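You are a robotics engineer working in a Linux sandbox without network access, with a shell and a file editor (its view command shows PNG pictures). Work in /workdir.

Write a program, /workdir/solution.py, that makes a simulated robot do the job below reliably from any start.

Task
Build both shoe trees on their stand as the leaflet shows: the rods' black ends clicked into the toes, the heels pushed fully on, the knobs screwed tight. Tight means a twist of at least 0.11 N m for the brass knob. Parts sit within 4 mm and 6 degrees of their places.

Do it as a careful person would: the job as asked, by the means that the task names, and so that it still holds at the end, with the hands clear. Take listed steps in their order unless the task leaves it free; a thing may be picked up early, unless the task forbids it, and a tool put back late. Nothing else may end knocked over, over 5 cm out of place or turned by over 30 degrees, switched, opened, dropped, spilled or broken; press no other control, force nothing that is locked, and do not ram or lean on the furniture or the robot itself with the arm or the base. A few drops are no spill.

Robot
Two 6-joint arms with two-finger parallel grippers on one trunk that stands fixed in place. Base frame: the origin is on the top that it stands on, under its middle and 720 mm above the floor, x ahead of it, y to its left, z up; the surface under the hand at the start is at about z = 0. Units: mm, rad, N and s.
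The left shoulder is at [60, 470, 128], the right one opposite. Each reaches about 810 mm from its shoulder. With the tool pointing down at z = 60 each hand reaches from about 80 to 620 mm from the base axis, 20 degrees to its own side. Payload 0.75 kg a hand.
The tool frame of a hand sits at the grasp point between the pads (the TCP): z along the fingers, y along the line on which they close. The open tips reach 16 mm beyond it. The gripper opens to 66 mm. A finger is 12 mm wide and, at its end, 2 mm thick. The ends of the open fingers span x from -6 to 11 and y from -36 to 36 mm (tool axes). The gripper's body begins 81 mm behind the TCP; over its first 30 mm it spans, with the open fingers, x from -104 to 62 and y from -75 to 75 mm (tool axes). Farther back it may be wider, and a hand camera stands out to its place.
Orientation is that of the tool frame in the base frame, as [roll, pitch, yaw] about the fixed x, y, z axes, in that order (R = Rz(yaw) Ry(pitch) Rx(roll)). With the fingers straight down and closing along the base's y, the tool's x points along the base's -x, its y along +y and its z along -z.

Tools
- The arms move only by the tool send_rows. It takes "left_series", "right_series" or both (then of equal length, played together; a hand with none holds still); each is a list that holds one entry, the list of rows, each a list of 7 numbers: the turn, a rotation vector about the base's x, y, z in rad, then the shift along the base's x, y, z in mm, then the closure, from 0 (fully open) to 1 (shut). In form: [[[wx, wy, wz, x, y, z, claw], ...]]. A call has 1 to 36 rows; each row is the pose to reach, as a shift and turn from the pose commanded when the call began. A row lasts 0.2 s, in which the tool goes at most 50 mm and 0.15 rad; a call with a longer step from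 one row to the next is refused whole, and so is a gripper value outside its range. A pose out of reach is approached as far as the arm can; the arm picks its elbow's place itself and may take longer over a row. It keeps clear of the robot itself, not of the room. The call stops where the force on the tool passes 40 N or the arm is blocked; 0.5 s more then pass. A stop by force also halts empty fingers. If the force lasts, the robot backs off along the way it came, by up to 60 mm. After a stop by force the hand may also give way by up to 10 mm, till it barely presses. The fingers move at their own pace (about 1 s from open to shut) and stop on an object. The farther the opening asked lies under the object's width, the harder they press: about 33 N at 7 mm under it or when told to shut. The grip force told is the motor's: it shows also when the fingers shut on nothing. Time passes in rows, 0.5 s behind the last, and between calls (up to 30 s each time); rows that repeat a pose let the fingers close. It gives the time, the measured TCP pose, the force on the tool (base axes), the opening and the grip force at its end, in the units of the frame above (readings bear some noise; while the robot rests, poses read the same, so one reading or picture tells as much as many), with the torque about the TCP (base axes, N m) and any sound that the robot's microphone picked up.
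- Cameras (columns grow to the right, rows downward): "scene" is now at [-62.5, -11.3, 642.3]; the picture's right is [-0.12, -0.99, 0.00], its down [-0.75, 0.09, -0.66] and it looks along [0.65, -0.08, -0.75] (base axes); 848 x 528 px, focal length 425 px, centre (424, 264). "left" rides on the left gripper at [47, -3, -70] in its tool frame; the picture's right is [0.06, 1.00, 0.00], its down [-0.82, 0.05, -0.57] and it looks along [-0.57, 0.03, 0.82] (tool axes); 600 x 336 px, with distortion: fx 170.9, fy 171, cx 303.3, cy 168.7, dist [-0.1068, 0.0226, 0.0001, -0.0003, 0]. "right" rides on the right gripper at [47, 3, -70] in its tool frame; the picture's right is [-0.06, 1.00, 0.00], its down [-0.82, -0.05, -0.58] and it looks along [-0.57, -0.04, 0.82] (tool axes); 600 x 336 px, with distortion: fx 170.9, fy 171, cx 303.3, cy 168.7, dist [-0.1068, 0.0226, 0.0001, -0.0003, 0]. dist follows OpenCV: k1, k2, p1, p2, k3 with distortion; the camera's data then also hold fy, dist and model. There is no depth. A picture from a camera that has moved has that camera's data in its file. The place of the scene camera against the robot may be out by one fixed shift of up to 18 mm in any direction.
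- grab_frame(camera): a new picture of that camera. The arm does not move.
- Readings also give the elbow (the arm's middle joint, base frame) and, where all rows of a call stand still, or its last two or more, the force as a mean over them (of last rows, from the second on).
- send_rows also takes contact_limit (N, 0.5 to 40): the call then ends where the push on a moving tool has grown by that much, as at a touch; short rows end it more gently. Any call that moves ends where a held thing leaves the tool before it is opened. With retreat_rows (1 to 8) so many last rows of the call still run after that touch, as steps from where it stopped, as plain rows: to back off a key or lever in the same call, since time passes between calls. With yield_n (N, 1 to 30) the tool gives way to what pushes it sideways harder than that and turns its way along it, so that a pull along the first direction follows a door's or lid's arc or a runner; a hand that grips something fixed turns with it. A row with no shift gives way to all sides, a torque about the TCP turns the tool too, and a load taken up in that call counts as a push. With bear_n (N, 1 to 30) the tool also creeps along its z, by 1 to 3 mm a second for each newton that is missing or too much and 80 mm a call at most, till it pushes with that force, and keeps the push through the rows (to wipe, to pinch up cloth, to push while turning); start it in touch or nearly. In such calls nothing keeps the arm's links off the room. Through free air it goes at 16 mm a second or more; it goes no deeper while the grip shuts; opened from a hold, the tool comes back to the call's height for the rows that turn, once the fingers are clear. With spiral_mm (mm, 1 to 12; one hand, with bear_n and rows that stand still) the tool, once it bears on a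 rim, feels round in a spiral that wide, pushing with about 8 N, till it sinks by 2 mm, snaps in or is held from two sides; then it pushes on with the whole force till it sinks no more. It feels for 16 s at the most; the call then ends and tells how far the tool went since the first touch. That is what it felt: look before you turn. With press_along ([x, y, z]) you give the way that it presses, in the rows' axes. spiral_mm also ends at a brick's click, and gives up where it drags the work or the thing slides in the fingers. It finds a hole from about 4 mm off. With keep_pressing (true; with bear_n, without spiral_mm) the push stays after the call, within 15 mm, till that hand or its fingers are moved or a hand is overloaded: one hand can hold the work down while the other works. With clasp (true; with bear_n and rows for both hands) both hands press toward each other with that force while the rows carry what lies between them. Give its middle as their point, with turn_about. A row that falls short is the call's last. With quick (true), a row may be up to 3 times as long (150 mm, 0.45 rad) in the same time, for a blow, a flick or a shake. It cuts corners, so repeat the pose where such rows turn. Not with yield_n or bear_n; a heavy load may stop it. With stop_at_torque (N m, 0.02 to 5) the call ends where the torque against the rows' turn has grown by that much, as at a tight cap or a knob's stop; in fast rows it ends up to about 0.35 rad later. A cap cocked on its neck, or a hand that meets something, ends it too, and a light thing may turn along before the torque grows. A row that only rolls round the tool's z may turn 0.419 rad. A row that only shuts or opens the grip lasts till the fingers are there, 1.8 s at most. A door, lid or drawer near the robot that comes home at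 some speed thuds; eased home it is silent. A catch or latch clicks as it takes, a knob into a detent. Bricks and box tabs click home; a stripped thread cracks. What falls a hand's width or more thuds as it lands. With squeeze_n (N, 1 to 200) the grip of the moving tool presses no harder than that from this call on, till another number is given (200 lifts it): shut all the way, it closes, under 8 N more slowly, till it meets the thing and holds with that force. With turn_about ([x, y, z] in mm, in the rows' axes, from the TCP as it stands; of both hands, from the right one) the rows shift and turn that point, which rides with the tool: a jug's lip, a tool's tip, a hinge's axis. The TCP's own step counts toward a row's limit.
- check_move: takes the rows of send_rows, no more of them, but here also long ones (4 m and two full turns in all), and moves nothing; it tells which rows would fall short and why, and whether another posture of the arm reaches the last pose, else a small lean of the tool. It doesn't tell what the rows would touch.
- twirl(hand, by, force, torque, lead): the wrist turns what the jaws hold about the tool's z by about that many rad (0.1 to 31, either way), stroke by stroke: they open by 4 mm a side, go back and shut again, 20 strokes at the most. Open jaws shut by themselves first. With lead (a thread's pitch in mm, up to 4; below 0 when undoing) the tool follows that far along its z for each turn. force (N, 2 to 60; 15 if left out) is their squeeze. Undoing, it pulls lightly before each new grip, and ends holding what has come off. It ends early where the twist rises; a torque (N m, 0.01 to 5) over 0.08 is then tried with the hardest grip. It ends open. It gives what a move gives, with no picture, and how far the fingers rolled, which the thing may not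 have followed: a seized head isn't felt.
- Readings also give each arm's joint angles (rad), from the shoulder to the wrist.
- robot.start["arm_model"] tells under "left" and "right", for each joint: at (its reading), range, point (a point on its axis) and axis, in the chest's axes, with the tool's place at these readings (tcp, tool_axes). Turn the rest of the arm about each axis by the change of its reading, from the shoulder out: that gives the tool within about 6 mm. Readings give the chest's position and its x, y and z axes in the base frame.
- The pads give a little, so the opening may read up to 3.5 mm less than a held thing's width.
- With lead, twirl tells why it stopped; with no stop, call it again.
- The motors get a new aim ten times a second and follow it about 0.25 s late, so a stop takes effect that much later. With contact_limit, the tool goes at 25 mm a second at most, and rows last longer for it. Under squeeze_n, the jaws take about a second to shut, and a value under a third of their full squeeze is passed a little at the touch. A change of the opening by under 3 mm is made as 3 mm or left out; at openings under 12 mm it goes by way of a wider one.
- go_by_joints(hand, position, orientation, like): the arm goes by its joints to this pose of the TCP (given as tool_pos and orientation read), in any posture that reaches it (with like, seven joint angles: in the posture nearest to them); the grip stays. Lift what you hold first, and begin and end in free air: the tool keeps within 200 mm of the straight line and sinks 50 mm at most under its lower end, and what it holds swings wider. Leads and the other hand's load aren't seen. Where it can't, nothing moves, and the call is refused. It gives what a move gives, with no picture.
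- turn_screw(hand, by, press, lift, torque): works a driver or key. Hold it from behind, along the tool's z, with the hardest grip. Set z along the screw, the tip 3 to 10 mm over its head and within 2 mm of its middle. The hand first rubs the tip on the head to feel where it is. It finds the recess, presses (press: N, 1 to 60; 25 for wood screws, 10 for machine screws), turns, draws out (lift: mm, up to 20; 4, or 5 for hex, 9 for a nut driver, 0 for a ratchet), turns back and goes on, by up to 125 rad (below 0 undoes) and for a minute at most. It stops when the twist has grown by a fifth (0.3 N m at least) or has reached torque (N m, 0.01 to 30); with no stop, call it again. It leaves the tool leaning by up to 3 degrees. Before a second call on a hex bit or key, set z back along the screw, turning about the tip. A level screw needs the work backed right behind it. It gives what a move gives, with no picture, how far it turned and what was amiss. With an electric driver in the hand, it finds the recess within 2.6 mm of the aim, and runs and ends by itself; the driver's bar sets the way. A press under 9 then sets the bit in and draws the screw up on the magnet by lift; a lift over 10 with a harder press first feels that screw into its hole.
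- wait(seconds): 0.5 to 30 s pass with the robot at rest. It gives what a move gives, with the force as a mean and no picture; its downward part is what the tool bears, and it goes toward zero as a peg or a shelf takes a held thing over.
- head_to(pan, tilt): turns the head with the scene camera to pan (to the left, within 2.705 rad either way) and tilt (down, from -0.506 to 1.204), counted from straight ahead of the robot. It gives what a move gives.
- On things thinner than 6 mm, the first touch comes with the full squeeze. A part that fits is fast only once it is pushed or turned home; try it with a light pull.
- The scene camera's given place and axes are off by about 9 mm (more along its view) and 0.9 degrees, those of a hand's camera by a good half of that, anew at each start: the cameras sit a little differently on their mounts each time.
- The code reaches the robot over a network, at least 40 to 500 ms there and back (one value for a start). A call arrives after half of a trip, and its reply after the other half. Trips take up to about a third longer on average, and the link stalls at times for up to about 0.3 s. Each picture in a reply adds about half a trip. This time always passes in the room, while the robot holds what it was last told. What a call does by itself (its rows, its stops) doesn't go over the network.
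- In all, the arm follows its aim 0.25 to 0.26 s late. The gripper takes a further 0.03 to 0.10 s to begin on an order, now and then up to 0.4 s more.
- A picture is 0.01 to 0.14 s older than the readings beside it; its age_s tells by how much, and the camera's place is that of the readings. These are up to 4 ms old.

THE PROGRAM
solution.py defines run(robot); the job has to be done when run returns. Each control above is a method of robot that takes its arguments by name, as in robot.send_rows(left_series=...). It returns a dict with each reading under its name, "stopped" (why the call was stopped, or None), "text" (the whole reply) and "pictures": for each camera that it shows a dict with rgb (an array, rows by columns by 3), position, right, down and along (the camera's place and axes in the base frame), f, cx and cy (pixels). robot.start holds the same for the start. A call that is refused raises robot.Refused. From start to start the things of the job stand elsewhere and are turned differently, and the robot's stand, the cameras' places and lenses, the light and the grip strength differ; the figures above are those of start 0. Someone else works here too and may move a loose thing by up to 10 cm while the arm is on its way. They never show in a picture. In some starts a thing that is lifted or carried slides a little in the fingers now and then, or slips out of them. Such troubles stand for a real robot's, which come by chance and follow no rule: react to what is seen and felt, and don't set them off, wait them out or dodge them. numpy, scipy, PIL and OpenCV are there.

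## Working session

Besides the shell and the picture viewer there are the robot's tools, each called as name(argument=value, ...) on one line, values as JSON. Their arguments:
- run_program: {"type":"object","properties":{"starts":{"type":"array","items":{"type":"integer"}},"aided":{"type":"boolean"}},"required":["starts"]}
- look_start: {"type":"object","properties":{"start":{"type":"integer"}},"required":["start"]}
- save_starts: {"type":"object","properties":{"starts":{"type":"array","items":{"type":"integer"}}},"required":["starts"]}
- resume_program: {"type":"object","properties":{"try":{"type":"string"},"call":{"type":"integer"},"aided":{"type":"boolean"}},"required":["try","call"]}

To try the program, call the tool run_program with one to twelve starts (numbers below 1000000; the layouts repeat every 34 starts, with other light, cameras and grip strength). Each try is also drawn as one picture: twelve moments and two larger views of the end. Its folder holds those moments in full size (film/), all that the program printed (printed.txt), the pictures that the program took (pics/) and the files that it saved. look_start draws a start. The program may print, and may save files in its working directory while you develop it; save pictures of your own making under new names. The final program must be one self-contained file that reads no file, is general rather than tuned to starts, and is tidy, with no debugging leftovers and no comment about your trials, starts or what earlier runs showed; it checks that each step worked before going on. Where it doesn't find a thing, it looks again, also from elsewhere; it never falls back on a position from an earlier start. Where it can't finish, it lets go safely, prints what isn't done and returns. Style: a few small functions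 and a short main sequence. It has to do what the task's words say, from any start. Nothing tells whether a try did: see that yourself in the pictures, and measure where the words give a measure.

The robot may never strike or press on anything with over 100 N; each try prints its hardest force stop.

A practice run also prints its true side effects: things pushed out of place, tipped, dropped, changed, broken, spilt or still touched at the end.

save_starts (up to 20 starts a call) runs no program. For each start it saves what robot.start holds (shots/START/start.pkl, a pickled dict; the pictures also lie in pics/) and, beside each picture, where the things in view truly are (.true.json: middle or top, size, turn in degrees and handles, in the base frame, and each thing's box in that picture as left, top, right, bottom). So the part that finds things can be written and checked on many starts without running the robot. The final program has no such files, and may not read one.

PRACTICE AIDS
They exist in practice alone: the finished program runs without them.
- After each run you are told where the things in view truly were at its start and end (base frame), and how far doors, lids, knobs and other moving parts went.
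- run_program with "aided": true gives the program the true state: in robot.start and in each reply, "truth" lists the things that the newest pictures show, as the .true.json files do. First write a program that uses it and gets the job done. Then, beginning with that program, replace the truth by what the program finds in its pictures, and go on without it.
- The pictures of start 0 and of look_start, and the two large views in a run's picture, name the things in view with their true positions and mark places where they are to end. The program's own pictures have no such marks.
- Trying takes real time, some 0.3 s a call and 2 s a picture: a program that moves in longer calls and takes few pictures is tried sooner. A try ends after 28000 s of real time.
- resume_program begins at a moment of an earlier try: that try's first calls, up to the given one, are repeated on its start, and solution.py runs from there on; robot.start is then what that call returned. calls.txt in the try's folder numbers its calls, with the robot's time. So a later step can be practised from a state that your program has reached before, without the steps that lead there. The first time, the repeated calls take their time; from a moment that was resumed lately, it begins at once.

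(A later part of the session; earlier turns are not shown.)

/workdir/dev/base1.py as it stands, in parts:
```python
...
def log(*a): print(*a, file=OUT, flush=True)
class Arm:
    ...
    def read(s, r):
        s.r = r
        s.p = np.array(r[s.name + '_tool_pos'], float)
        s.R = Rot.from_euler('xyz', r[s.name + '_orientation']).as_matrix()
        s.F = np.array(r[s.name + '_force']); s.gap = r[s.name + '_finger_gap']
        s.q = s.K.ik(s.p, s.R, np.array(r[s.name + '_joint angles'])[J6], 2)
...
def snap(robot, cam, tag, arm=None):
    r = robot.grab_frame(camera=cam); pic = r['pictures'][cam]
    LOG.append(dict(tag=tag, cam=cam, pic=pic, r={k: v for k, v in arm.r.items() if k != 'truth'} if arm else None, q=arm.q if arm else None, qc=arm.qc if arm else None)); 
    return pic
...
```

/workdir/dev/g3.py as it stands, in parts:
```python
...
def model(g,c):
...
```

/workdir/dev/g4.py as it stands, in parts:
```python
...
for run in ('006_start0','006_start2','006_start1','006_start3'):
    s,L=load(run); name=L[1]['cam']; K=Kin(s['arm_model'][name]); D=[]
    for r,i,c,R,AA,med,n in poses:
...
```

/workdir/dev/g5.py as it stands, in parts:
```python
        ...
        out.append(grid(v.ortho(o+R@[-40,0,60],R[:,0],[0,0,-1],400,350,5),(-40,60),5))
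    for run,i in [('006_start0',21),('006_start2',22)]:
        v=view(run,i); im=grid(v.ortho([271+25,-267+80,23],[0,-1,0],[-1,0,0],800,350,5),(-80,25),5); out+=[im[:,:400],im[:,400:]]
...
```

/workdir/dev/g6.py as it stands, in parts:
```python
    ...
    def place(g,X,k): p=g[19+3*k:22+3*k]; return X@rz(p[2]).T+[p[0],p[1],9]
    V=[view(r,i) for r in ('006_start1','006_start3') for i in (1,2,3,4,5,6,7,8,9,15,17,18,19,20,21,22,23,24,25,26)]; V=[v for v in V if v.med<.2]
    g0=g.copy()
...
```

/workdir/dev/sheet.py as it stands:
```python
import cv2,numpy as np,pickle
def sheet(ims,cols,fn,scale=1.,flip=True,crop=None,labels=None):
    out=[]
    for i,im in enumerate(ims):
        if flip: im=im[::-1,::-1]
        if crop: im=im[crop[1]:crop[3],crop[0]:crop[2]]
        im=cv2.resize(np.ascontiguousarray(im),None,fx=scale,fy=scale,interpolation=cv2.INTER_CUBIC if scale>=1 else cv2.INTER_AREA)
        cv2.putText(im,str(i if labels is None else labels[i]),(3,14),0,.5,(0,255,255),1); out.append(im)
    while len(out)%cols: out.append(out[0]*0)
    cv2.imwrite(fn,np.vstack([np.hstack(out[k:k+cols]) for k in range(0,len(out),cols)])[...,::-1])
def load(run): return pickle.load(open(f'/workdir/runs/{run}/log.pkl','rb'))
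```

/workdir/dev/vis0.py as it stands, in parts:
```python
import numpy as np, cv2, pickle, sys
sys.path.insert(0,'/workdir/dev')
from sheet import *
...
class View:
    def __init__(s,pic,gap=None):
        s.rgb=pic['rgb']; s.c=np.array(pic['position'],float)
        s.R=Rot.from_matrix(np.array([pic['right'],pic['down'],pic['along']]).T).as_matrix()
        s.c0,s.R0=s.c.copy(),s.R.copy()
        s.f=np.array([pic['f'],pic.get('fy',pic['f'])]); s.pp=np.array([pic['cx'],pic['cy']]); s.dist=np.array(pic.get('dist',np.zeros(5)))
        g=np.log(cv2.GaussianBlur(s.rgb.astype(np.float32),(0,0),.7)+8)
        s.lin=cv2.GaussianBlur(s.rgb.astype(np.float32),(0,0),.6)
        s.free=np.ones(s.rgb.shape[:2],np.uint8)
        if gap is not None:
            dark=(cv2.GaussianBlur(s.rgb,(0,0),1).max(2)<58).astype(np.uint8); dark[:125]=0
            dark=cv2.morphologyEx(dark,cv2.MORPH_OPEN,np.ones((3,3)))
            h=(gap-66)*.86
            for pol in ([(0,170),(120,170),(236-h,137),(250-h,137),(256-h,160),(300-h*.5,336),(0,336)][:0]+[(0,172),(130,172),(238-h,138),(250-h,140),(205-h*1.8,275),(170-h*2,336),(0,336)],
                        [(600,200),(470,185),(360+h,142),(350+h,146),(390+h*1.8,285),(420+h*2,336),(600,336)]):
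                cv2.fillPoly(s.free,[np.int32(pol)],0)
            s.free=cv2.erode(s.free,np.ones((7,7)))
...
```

View /workdir/v/a.png

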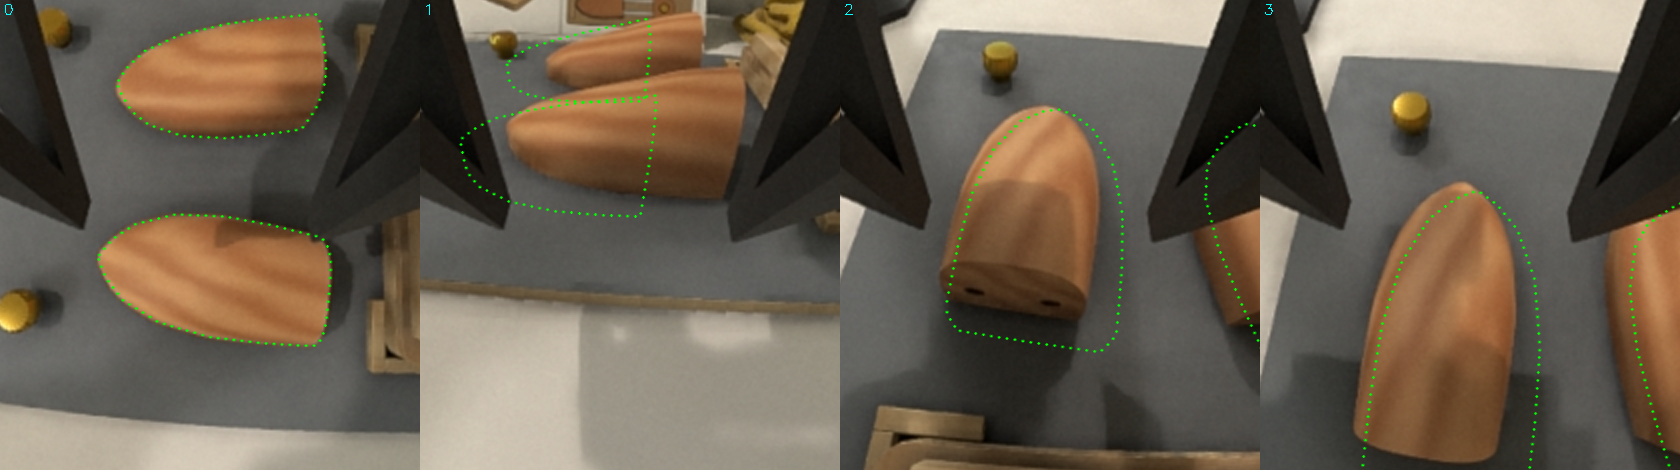

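```bash
cd /workdir; mkdir -p src; cat > src/a_geom.py <<'E'
"""Builds two shoe trees on their stand: toes, rods, heels, knobs.

Poses are 4 x 4 matrices in the stand's frame (mm): the origin lies on the table
under the stand's middle, y points to the toes' tips and z up. Each arm is
calibrated to that frame by fitting the stand's edges in its camera's pictures.
"""
import cv2
import numpy as np
from numpy.linalg import inv, norm
from scipy.spatial.transform import Rotation

cv2.setNumThreads(1)


class Failed(Exception):
    """A step could not be done."""


# ---------------------------------------------------------------- poses

def pose(position=(0, 0, 0), rotation=np.eye(3)):
    T = np.eye(4)
    T[:3, :3], T[:3, 3] = rotation, position
    return T


def shift(x=0, y=0, z=0):
    return pose((x, y, z))


def twist(step):
    """The pose for a shift and a rotation vector."""
    return pose(step[:3], cv2.Rodrigues(np.array(step[3:6], float))[0])


def turn(x=0, y=0, z=0):
    """The pose for a rotation vector in degrees."""
    return twist(np.radians([0, 0, 0, x, y, z]))


def step_between(A, B):
    """The shift and the rotation vector from A to B, in the outer frame's axes."""
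    return np.r_[B[:3, 3] - A[:3, 3], Rotation.from_matrix(B[:3, :3] @ A[:3, :3].T).as_rotvec()]


def stepped(T, step):
    return pose(T[:3, 3] + step[:3], twist(step)[:3, :3] @ T[:3, :3])


def apply(T, points):
    return np.asarray(points, float) @ T[:3, :3].T + T[:3, 3]


def unit(vectors):
    return vectors / (norm(vectors, axis=-1, keepdims=True) + 1e-12)


def heading(T):
    """How far the pose's y axis is turned from the frame's y, in degrees."""
    return np.degrees(np.arctan2(-T[0, 1], T[1, 1]))


def lean(T):
    """The angle of the pose's z axis to the vertical, in degrees."""
    return np.degrees(np.arccos(np.clip(T[2, 2], -1, 1)))


def spread(*parts):
    """A covariance from (mm, degrees) pairs, each for three shifts and three turns."""
    sigmas = [np.broadcast_to(s, 3) * k for part in parts for s, k in zip(part, (1, np.pi / 180))]
    return np.diag(np.concatenate(sigmas) ** 2)


DOWN = turn(y=180)

E
cat > src/c_view.py <<'E'

# ---------------------------------------------------------------- pictures

BRIGHT, DARK, WOOD, CEDAR, BRASS, GREY = range(6)


def ramp(values, low, high):
    return np.clip((values - low) / (high - low), 0, 1)


class Picture:
    """A picture with its lens, its camera's pose and maps of what each pixel may be."""

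    def __init__(self, data):
        axes = np.array([data['right'], data['down'], data['along']]).T
        self.pose = pose(data['position'], Rotation.from_matrix(axes).as_matrix())
        self.focal = np.array([data['f'], data.get('fy', data['f'])])
        self.middle = np.array([data['cx'], data['cy']])
        self.dist = np.array(data.get('dist', np.zeros(5)))[:2]
        rgb = cv2.GaussianBlur(data['rgb'].astype(np.float32), (0, 0), 0.6)
        self.rgb = rgb * self.white_balance(rgb)
        self.maps = self.materials(cv2.GaussianBlur(self.rgb, (0, 0), 0.7))
        self.free = np.ones(rgb.shape[:2], np.uint8)

    @staticmethod
    def white_balance(rgb):
        pixels = rgb[::4, ::4].reshape(-1, 3)
        pixels = pixels[(pixels.mean(1) > 55) & (pixels.max(1) < 250)]
        tints = pixels / pixels.mean(1, keepdims=True)
        tint = np.ones(3)
        for width in (0.3, 0.15, 0.08):
            near = norm(tints - tint, axis=1) < width
            if near.sum() > 50:
                tint = np.median(tints[near], axis=0)
        return (1 / tint).astype(np.float32)

    @staticmethod
    def materials(rgb):
        r, g, b = np.moveaxis(rgb, 2, 0)
        total = r + g + b + 15
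        wood = ramp((r - b) / total, 0.04, 0.12)
        redness = (r - 1.8 * g + 0.8 * b) / total
        cedar = wood * ramp(redness, 0.015, 0.05)
        brass = ramp((g - b) / total, 0.17, 0.25) * ramp(-redness, 0.01, 0.06)
        light = np.log(total) * 1.5
        return np.dstack([light, -light, wood, cedar, brass, (1 - wood) * (1 - 0.5 * light)])

    def pixels(self, points):
        """Where points given in the camera's frame are seen."""
        flat = points[..., :2] / np.maximum(points[..., 2:], 1e-3)
        r2 = np.minimum((flat ** 2).sum(-1, keepdims=True), 9)
        return flat * (1 + self.dist[0] * r2 + self.dist[1] * r2 ** 2) * self.focal + self.middle

    def project(self, points):
        return self.pixels(apply(inv(self.pose), points))

    def rays(self, pixels):
        bent = (np.asarray(pixels, float) - self.middle) / self.focal
        flat = bent
        for _ in range(20):
            r2 = (flat ** 2).sum(-1, keepdims=True)
            flat = (flat + bent / (1 + self.dist[0] * r2 + self.dist[1] * r2 ** 2)) / 2
        return unit(np.concatenate([flat, np.ones_like(r2)], -1)) @ self.pose[:3, :3].T

    def on_level(self, pixels, z):
        rays, eye = self.rays(pixels), self.pose[:3, 3]
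        return eye + rays * (z - eye[2]) / np.minimum(rays[..., 2:], -1e-3)

    @staticmethod
    def sample(image, pixels):
        grid = np.clip(pixels, -5, 2000).reshape(len(pixels), -1, 2).astype(np.float32)
        return cv2.remap(image, grid, None, cv2.INTER_LINEAR).reshape(*pixels.shape[:-1], -1)

    def sees(self, pixels):
        u, v = np.moveaxis(np.rint(np.clip(pixels, 0, 2000)).astype(int), -1, 0)
        rows, columns = self.free.shape
        inside = (u > 2) & (u < columns - 3) & (v > 2) & (v < rows - 3)
        return inside & (self.free[v * inside, u * inside] > 0)

    def hide(self, outline, margin=3):
        """Leaves what lies within an outline of pixels out of later fits."""
        outline = [np.int32(np.clip(outline, -3000, 3000))]
        cv2.fillPoly(self.free, outline, 0)
        cv2.polylines(self.free, outline, True, 0, 2 * margin + 1)

    def find_edges(self, pixels, normals, cues, reach):
        """Looks along each normal for the edge that has its cue on the inner side."""
        steps = np.arange(-np.ceil(reach.max()) - 3, np.ceil(reach.max()) + 3.1, 0.5)
        line = pixels[:, None] + steps[:, None] * normals[:, None]
        beside = (normals[:, ::-1] * [1.2, -1.2])[:, None]
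        colour = sum(self.sample(self.rgb, line + k * beside) for k in (-1, 0, 1)) / 3
        cue = np.zeros(line.shape[:2])
        for kind in np.unique(cues):
            layer = np.ascontiguousarray(self.maps[..., kind])
            cue[cues == kind] = self.sample(layer, line[cues == kind])[..., 0]
        slope = norm(colour[:, 5:-3] - colour[:, 3:-5], axis=2)
        contrast = np.clip(cue[:, :-8] - cue[:, 8:], 0, 1)
        offsets = steps[4:-4]
        peak = (slope >= np.roll(slope, 1, 1)) & (slope >= np.roll(slope, -1, 1))
        peak &= (np.abs(offsets) <= reach[:, None]) & (contrast > 0.1) & (slope > 3)
        score = peak * contrast * np.sqrt(slope) * np.exp(-(offsets / reach[:, None]) ** 2)
        best, rows = np.clip(score.argmax(1), 1, len(offsets) - 2), np.arange(len(pixels))
        a, b, c = (slope[rows, best + k] for k in (-1, 0, 1))
        offset = offsets[best] + 0.5 * np.clip((a - c) / (2 * (a - 2 * b + c) - 1e-9), -1, 1)
        found = pixels + offset[:, None] * normals
        return found, (score[rows, best] > 0) & self.sees(found)


class Fit:
    """Fits a model's edges to a picture.

    `place(x)` is the model's pose in the camera's frame; x has a Gaussian prior.
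    `edges(eye)` gives points, directions and cues of the edges seen from `eye`.
    `share` is the part of the visible edge points that were found where the fit puts them.
    """

    def __init__(self, picture, edges, place, mean, cov, start=None):
        self.x, self.cov = np.array(mean if start is None else start, float), cov
        self.share, self.count = 0.0, 0
        prior, delta = inv(cov), np.sqrt(np.diag(cov)) * 1e-3
        for narrowing in (1, 0.6, 0.35, 0.2, 0.1, 0):
            T = place(self.x)
            points, directions, cues = edges(inv(T)[:3, 3])
            pixels = picture.pixels(apply(T, points))
            seen = picture.sees(pixels) & (apply(T, points)[:, 2] > 15)
            if seen.sum() < 6:
                return
            points, directions, cues, pixels = points[seen], directions[seen], cues[seen], pixels[seen]
            normals = unit(picture.pixels(apply(T, points + directions)) - pixels)[:, ::-1] * [-1, 1]
            moved = [picture.pixels(apply(place(self.x + d), points)) - pixels for d in np.diag(delta)]
            J = (np.array(moved) * normals).sum(2).T / delta
            reach = np.clip(3 * np.sqrt(((J @ cov) * J).sum(1)), 2.5, 30)
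            reach = np.maximum(narrowing * reach, 2.5)
            found, valid = picture.find_edges(pixels, normals, cues, reach)
            gaps, step = ((found - pixels) * normals).sum(1), np.zeros(len(mean))
            noise = 0.3 ** 2 * (1 + valid.sum() / 20)
            for width in (3, 1.5, 1, 1, 1):
                weights = valid / (1 + ((gaps - J @ step) / (width * reach / 5)) ** 2) / noise
                self.cov = inv(prior + (J.T * weights) @ J)
                step = self.cov @ (J.T @ (weights * gaps) - prior @ (self.x - mean))
            self.x = self.x + step
        good = valid & (np.abs(gaps - J @ step) < 1)
        self.share, self.count = good.mean(), int(good.sum())
        self.trace = pixels, found, good

E
cat > src/b_models.py <<'E'

# ---------------------------------------------------------------- shapes
# An edge's cue lies to the left of its direction, as seen from the camera.

BOARD_TOP, STAND_TOP = 9, 32.6
TOE_SECTIONS = np.array([(0, 28.5, 52), (23, 31.2, 47), (48, 33, 40), (76, 30.3, 32),
                         (98, 22, 25), (109, 12.5, 20), (115, 3, 16)])   # from the back: half width, height
RECESS = np.array([(31.2, 14.6), (32.9, 38), (34.4, 64), (31.5, 92.6), (23, 115), (15.7, 123.5)])


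def line(a, b, cue, spacing=6):
    a, b = np.array(a, float), np.array(b, float)
    count = max(2, round(norm(b - a) / spacing))
    points = a + (b - a) * (np.arange(count)[:, None] + 0.5) / count
    return points, np.tile(unit(b - a), (count, 1)), np.full(count, cue)


def chain(corners, cue, spacing=6):
    return joined(*(line(a, b, cue, spacing) for a, b in zip(corners, corners[1:])))


def joined(*edges):
    return tuple(np.concatenate(parts) for parts in zip(*edges))


def outline(vertices, eye, cue, spacing=3):
    """The silhouette of a convex body."""
    along = unit(vertices.mean(0) - eye)
    right = unit(np.cross(along, np.eye(3)[np.abs(along).argmin()]))
    seen = (vertices - eye) @ np.array([right, np.cross(along, right), along]).T
    flat = np.float32(1000 * seen[:, :2] / np.maximum(seen[:, 2:], 1))
    hull = cv2.convexHull(flat, clockwise=True, returnPoints=False)[:, 0]
    hull = np.r_[hull, hull[0]]
    walked = np.r_[0, np.cumsum(norm(np.diff(flat[hull], axis=0), axis=1))] * seen[:, 2].mean() / 1000
    stops = np.arange(spacing / 2, walked[-1], spacing)
    k = np.searchsorted(walked, stops) - 1
    a, b = vertices[hull[k]], vertices[hull[k + 1]]
    points = a + (b - a) * ((stops - walked[k]) / np.diff(walked)[k])[:, None]
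    return points, unit(b - a), np.full(len(k), cue)


def ring(middle, radius, axis, count=16):
    """Points round a frame axis, anticlockwise as seen from its positive end."""
    angles = np.arange(count) * 2 * np.pi / count
    flat = np.c_[np.zeros(count), np.cos(angles), np.sin(angles)]
    return np.array(middle, float) + radius * np.roll(flat, axis, 1)


def bore(middle, radius, facing, eye):
    """The dark mouth of a bore in a face that looks along y (facing 1) or against it (-1)."""
    points = ring(middle, radius, 1, 10)[::facing]
    edge = points, unit(np.roll(points, -1, 0) - np.roll(points, 1, 0)), np.full(len(points), DARK)
    return edge if facing * unit(eye - middle)[1] > 0.25 else tuple(part[:0] for part in edge)


def stand_edges(eye, recesses=(-50, 50)):
    z = STAND_TOP
    board = [(x, y, BOARD_TOP) for x, y in ((-145, -420), (145, -420), (145, 420), (-145, 420), (-145, -420))]
    edges = [chain(board, DARK, 10),
             line((100.3, -138, z), (100.3, 125, z), WOOD if eye[0] < 100 else BRIGHT),
             line((-100.3, 125, z), (-100.3, -138, z), WOOD if eye[0] > -100 else BRIGHT),
             line((-88, -150.3, z), (88, -150.3, z), WOOD if eye[1] > -150 else BRIGHT, 4)]
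    edges.append(line((-85, 132.5, 48), (85, 132.5, 48), BRIGHT) if eye[1] < 120 else
                 line((85, 147, 48), (-85, 147, 48), BRIGHT))
    for x in recesses:
        rim = [(x - w, y, z) for w, y in RECESS[::-1]] + [(x + w, y, z) for w, y in RECESS]
        edges.append(chain(rim, DARK))
    return joined(*edges)


def toe_body():
    """The toe's frame: the middle of its back face's lower edge, y to its tip."""
    angles = np.linspace(0, np.pi, 33)
    across = np.sign(np.cos(angles)) * np.abs(np.cos(angles)) ** 0.6
    up = np.abs(np.sin(angles)) ** 0.6
    return np.vstack([np.c_[w * across, np.full(33, y), h * up] for y, w, h in TOE_SECTIONS])

E
cat > src/d_chain.py <<'E'

# ---------------------------------------------------------------- arms

JOINTS = [0, 1, 3, 4, 5, 6]


class Chain:
    """An arm's kinematics as its motors read them, in the base frame."""

    def __init__(self, model, chest):
        self.zero = np.array(model['at'])[JOINTS]
        self.limits = np.array(model['range'])[JOINTS]
        self.points = np.array(model['point'])[JOINTS] + chest
        self.axes = unit(np.array(model['axis'])[JOINTS])
        axes = Rotation.from_matrix(np.array(model['tool_axes']).T).as_matrix()
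        self.tool = pose(np.add(model['tcp'], chest), axes)
        self.shoulder = self.points[1]

    def forward(self, joints, jacobian=False):
        T, points, axes = np.eye(4), [], []
        for point, axis, angle in zip(self.points, self.axes, joints - self.zero):
            points.append(T[:3, :3] @ point + T[:3, 3])
            axes.append(T[:3, :3] @ axis)
            R = cv2.Rodrigues(axis * angle)[0]
            T = T @ pose(point - R @ point, R)
        T = T @ self.tool
        return (T, np.c_[np.cross(axes, T[:3, 3] - points), axes].T) if jacobian else T

    def inverse(self, goal, joints):
        for _ in range(30):
            T, J = self.forward(joints, True)
            change = np.linalg.solve(J, step_between(T, goal))
            joints = joints + change / max(1, norm(change) / 0.3)
            if norm(change) < 1e-3:
                break
        return joints


class Calibration:
    """What the readings miss: joint offsets, the arm's foot in the stand's frame, the camera's mount."""

    def __init__(self, chain, mount, stand):
        self.chain, self.mount_as_told = chain, mount
        self.foot_as_told = inv(stand) @ shift(*chain.shoulder)
        self.x = np.zeros(24)
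        self.cov = spread((0.008, 2.2), (18, 1.2), (4, 0.5), (0.3, 0.06))
        self.slack = self.cov[18:, 18:].copy()

    def base(self, x):
        return self.foot_as_told @ twist(x[6:12]) @ shift(*-self.chain.shoulder)

    def mount(self, x):
        return twist(x[12:18] * [1, 1, 1, 0, 0, 0]) @ self.mount_as_told @ twist(x[12:18] * [0, 0, 0, 1, 1, 1])

    def tool(self, joints, x=None):
        x = self.x if x is None else x
        return self.base(x) @ self.chain.forward(joints + x[:6]) @ twist(x[18:])

    def camera(self, joints, x=None):
        return self.tool(joints, x) @ self.mount(self.x if x is None else x)

    def joints(self, goal, near):
        offsets = self.x[:6]
        return self.chain.inverse(inv(self.base(self.x)) @ goal, near + offsets) - offsets

    def forget_slack(self):
        """The last six numbers are the play of a single pose."""
        self.x[18:], self.cov[18:], self.cov[:, 18:] = 0, 0, 0
        self.cov[18:, 18:] = self.slack

    def update(self, picture, edges, place, needed):
        """Takes a fit over if it is good; while much is unknown, fits from several starts."""
        starts = [self.x]
        if self.cov[4, 4] > 0.03 ** 2:
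            starts += [self.x + sign * 0.06 * np.eye(24)[k] for k in (3, 4, 5) for sign in (-1, 1)]
        fit = max((Fit(picture, edges, place, self.x, self.cov, x) for x in starts), key=lambda f: f.count)
        if fit.share >= needed and fit.count >= 20:
            self.x, self.cov = fit.x, fit.cov
        return fit

E
cat > dev/core.py <<'E'
import glob,sys,pickle
sys.path.insert(0,'/workdir/dev')
from sheet import *
_src={f.split('/')[-1]:open(f).read() for f in sorted(glob.glob('/workdir/src/*.py'))}
_src['b_models.py']='BRIGHT, DARK, WOOD, CEDAR, BRASS, GREY = range(6)\n'+_src['b_models.py']
for k in sorted(_src): exec(compile(_src[k],k,'exec'))
np.set_printoptions(precision=2,suppress=True,linewidth=170)
def reading(r,n): return pose(r[n+'_tool_pos'],Rotation.from_euler('xyz',r[n+'_orientation']).as_matrix())
def show(rgb,traces,sc=2):
    im=cv2.resize(np.uint8(np.clip(rgb,0,255)),None,fx=sc,fy=sc,interpolation=cv2.INTER_CUBIC)
    for px,found,good in traces:
        for u,g in zip(px,good):
            if np.abs(u).max()<3000: cv2.circle(im,tuple(np.int32((u+.5)*sc*16-8)),10,(0,255,0) if g else (255,0,0),-1,cv2.LINE_AA,4)
    return im
def oldmask(p,gap):
    h=(gap-66)*.86
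    p.hide([(0,168),(130,168),(238-h,136),(252-h,138),(210-h*1.8,275),(170-h*2,336),(0,336)],6); p.hide([(600,170),(470,175),(360+h,138),(348+h,142),(385+h*1.8,285),(420+h*2,336),(600,336)],6)
def replay(run,name,stand=shift(345,-25,0),verbose=False):
    s,L=load(run); ch=Chain(s['arm_model'][name],np.array([0,0,128.]))
    mount=inv(reading(s,name))@Picture(s['pictures'][name]).pose; cal=Calibration(ch,mount,stand); out={}
    for rnd in (0,1):
      if rnd: cal.cov=cal.cov*9+Calibration(ch,mount,stand).cov*.002
      for i,l in enumerate(L):
        if l['cam']!=name: continue
        p=Picture(l['pic']); q=ch.inverse(p.pose@inv(mount),l['q']); p.gap=l['r'][name+'_finger_gap']; oldmask(p,p.gap)
        p.free[cv2.dilate(p.maps[...,CEDAR],np.ones((5,5)))>.7]=0
        cal.forget_slack(); before=cal.camera(q)
        f=cal.update(p,stand_edges,lambda x:inv(cal.camera(q,x)),.4); p.pose=cal.camera(q); p.fit=f; p.q=q; p.tool=cal.tool(q)
        p.free[:]=1; oldmask(p,p.gap)
        if verbose and not rnd: print(i,round(f.share,2),f.count,step_between(before,p.pose)*[1,1,1,57,57,57])
        out[i]=p
    return cal,out
E
cd dev; cat > t1.py <<'E'
from core import *
import time; t=time.time()
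cal,P=replay('006_start0','right',verbose=True); print(cal.x[:6]*1e3,cal.x[6:18]*[1,1,1,57,57,57]*1 if 0 else cal.x[6:18],time.time()-t)
sheet([show(P[i].rgb,[P[i].fit.trace],1) for i in (1,13,20,25)]+[np.uint8(np.clip(P[i].maps[...,2:5],0,1)*255) for i in (8,25)],3,'/workdir/v/a.png')
E
python3 t1.py
```

```text
1 0.88 354 [-5.7   1.43  8.49 -0.62 -4.03  4.42]
2 0.91 306 [-1.21 -0.1  -1.15  0.21 -0.12  0.13]
3 0.88 283 [ 0.46  0.26 -0.11  0.04 -0.06 -0.08]
4 0.94 218 [-0.62  0.01 -0.12  0.03 -0.07  0.07]
5 0.9 213 [ 0.03 -0.04 -0.47 -0.02 -0.05  0.02]
6 0.92 183 [-0.14  0.29  0.02 -0.03 -0.03  0.03]
7 0.96 194 [-0.06  0.36  0.36 -0.01  0.02  0.02]
8 0.97 179 [-0.17  0.09  0.04 -0.02  0.03  0.01]
9 0.9 242 [ 0.16 -2.41 -1.44  0.11  0.21  0.16]
10 0.96 265 [ 0.59  3.46  0.1   0.06  0.07 -0.01]
11 0.96 216 [ 0.59  0.73  0.16 -0.03  0.05 -0.02]
12 0.84 190 [ 0.02  0.   -0.08  0.05  0.07 -0.07]
13 0.81 137 [-0.44 -0.07 -0.08  0.03  0.02 -0.04]
14 0.95 226 [-0.24 -0.14  0.06 -0.03  0.02  0.01]
15 0.97 223 [-0.05  0.17  0.09 -0.   -0.01 -0.  ]
16 0.97 188 [ 0.07 -0.05  0.01  0.06  0.    0.01]
17 0.95 157 [ 0.09 -0.37 -0.01  0.02  0.01 -0.01]
18 0.88 243 [-0.02 -0.1  -0.04 -0.    0.01  0.01]
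19 0.88 225 [ 0.01 -0.26 -0.16  0.01  0.02  0.01]
20 0.86 240 [-0.11 -0.02 -0.2  -0.03 -0.05  0.01]
21 0.93 113 [ 0.14  0.   -0.41  0.   -0.01 -0.09]
22 0.96 70 [ 0.27 -0.36 -0.42  0.01 -0.   -0.05]
23 0.96 111 [-0.   -0.31 -0.19  0.01 -0.01  0.01]
24 0.87 146 [-0.26  0.04  0.18  0.01 -0.01 -0.  ]
25 0.83 355 [-0.08  0.04  0.11  0.02  0.01  0.01]
26 0.88 152 [-0.19  0.08  0.15  0.03 -0.03  0.  ]
[  1.74   1.1   -4.82 -52.3  -46.17 -47.44] [-9.71  0.58  0.56 -0.    0.    0.02  2.51  6.51 -6.8  -0.01 -0.   -0.01] 11.389419317245483
```

View /workdir/v/a.png

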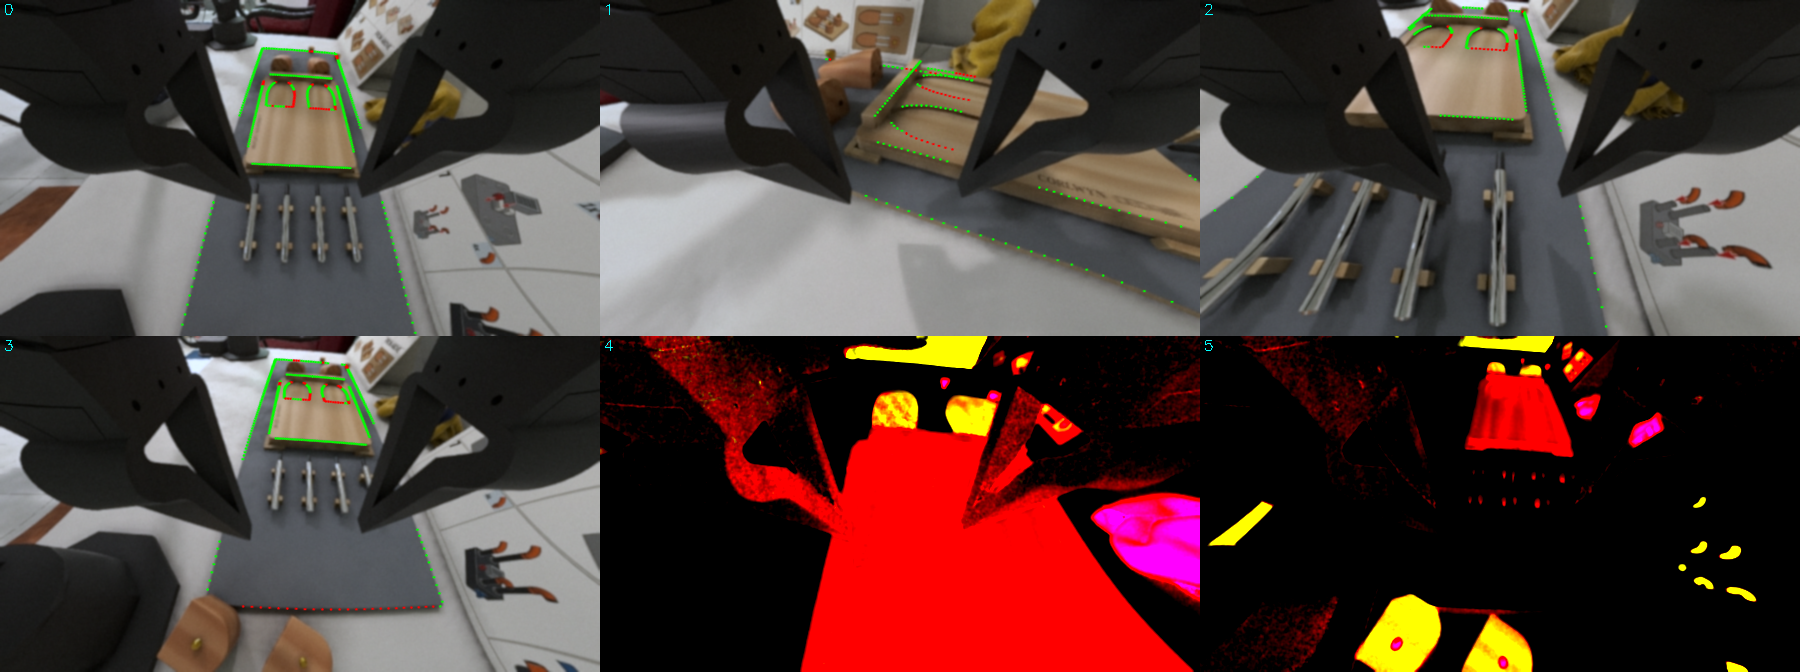

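```bash
cd /workdir
python3 - <<'E'
import re
p='src/b_models.py'; s=open(p).read()
old=s[s.index("    board = [(x, y, BOARD_TOP)"):s.index("    edges.append(line((-85, 132.5")]
new='''    edges = [line((100.3, -138, z), (100.3, 125, z), WOOD if eye[0] < 100 else BRIGHT),
             line((-100.3, 125, z), (-100.3, -138, z), WOOD if eye[0] > -100 else BRIGHT),
             line((-88, -150.3, z), (88, -150.3, z), WOOD if eye[1] > -150 else BRIGHT, 4)]
    for a, b in zip(BOARD, np.roll(BOARD, -1, 0)):
        if np.cross(b - a, eye - a)[2] > 0:
            edges.append(line(a, b, DARK, 10))
'''
s=s.replace(old,new).replace("TOE_SECTIONS =","BOARD = np.array([(x, y, BOARD_TOP) for x, y in ((-145, -420), (145, -420), (145, 420), (-145, 420))])\nTOE_SECTIONS =")
s=s.replace("# An edge's cue","BRIGHT, DARK, WOOD, CEDAR, BRASS = range(5)\n\n# An edge's cue").replace("shapes\nBRIGHT","shapes\n\nBRIGHT")
open(p,'w').write(s)
p='src/c_view.py'; s=open(p).read()
s=s.replace("BRIGHT, DARK, WOOD, CEDAR, BRASS, GREY = range(6)\n\n\n","").replace(", (1 - wood) * (1 - 0.5 * light)","").replace("0.04, 0.12","0.035, 0.1")
open(p,'w').write(s)
p='dev/core.py'; s=open(p).read()
s=re.sub(r"_src\['b_models.py'\]=.*\n","",s); open(p,'w').write(s)
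E
cd dev; cat > shape.py <<'E'
from core import *
from scipy.optimize import least_squares
def shapefit(items,g,sig,rngs=(5,3,2.5)):
    """items: (picture, fn(g)->(vertices, cue) silhouettes or edges)"""
    g0=np.array(g,float); g=g0.copy()
    for rng in rngs:
      for rep in range(2):
        A=[];b=[];tr=[]
        for p,fn in items:
            eye=p.pose[:3,3]; P,D,Cq=fn(g,eye)
            if len(P)==0 or apply(inv(p.pose),P)[:,2].min()<10: tr.append(None); continue
            px=p.project(P); n=unit(p.project(P+D*.3)-px)[:,::-1]*[-1,1]
            f,ok=p.find_edges(px,n,Cq,np.full(len(P),rng)); ok&=p.sees(px)
            J=[]
            for k in range(len(g)):
                if sig[k]==0: J.append(np.zeros(len(P))); continue
                d=np.zeros(len(g)); d[k]=sig[k]*.01; P2,D2,_=fn(g+d,eye); q=p.project(P2)
                j=np.linalg.norm(q[None]-px[:,None],axis=2).argmin(1) if len(q)!=len(px) else np.arange(len(px))
                v=((q[j]-px)*n).sum(1)/d[k]
                J.append(v if len(q)==len(px) else v*0)
            gap=((f-px)*n).sum(1); A.append(np.array(J).T[ok]); b.append(gap[ok]); tr.append((px,f,ok&(np.abs(gap)<.8)))
        A=np.vstack(A); b=np.concatenate(b); S=1/np.maximum(np.array(sig,float),1e-6); st=np.zeros(len(g))
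        for _ in range(6):
            w=1/(1+((b-A@st)/(rng/5))**2); st=np.linalg.solve((A.T*w)@A+np.diag(S**2),A.T@(w*b)-S**2*(g-g0))
        g=g+st
    print('n',len(b),'med',np.median(np.abs(b-A@st)).round(2))
    return g,tr
def put(T,e): return apply(T,e[0]),e[1]@T[:3,:3].T,e[2]
def crop(p,tr,size=110,sc=3):
    im=show(p.rgb,[tr],sc); c=np.int32(np.clip(np.median(tr[0],0),[size/2,size/2],[600-size/2,336-size/2])*sc); h=size*sc//2
    return im[c[1]-h:c[1]+h,c[0]-h:c[0]+h]
E
cat > t2.py <<'E'
from shape import *
PS=[]
for run in ('006_start1','006_start3'):
    cal,P=replay(run,'left'); PS+=[P[i] for i in (2,3,4,5,6,7,8,9,15,17,18,19,20,21,22,23)]
ang=np.linspace(0,np.pi,33); SK=[0,23,48,76,98,109,115]
def fn(k):
    def f(g,eye):
        T=shift(g[18+3*k],g[19+3*k],9)@turn(z=g[20+3*k])@shift(0,-57.5,0); e=apply(inv(T),eye)
        X=np.vstack([np.c_[w*np.sign(np.cos(ang))*np.abs(np.cos(ang))**g[14],np.full(33,y),h*np.abs(np.sin(ang))**g[14]] for y,w,h in zip(SK,g[:7],g[7:14])])
        return put(T,joined(outline(X,e,CEDAR),*[bore((s*g[15],0,g[16]),g[17],-1,e) for s in (-1,1)]))
    return f
g=np.r_[TOE_SECTIONS[:,1],TOE_SECTIONS[:,2],.6,15,20,4,-57,257,-5,57,257,5]
items=[(p,fn(k)) for p in PS for k in (0,1)]
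g,tr=shapefit(items,g,[3]*14+[.2,1,2,1]+[1]*6)
print(g[:7],g[7:14],g[14:18],g[18:])
sheet([crop(items[i][0],tr[i],140,2) for i in (2,4,10,22,24,28)],6,'/workdir/v/a.png')
E
time python3 t2.py
```

```text
n 5088 med 0.36
[28.65 31.26 33.19 30.37 22.06 12.62  3.  ] [54.43 47.66 39.54 32.03 25.68 20.27 15.64] [ 0.59 15.01 20.52  3.63] [-57.06 258.19  -4.97  57.54 257.91   4.47]
real	0m43.466s
user	0m42.321s
sys	0m1.459s
```

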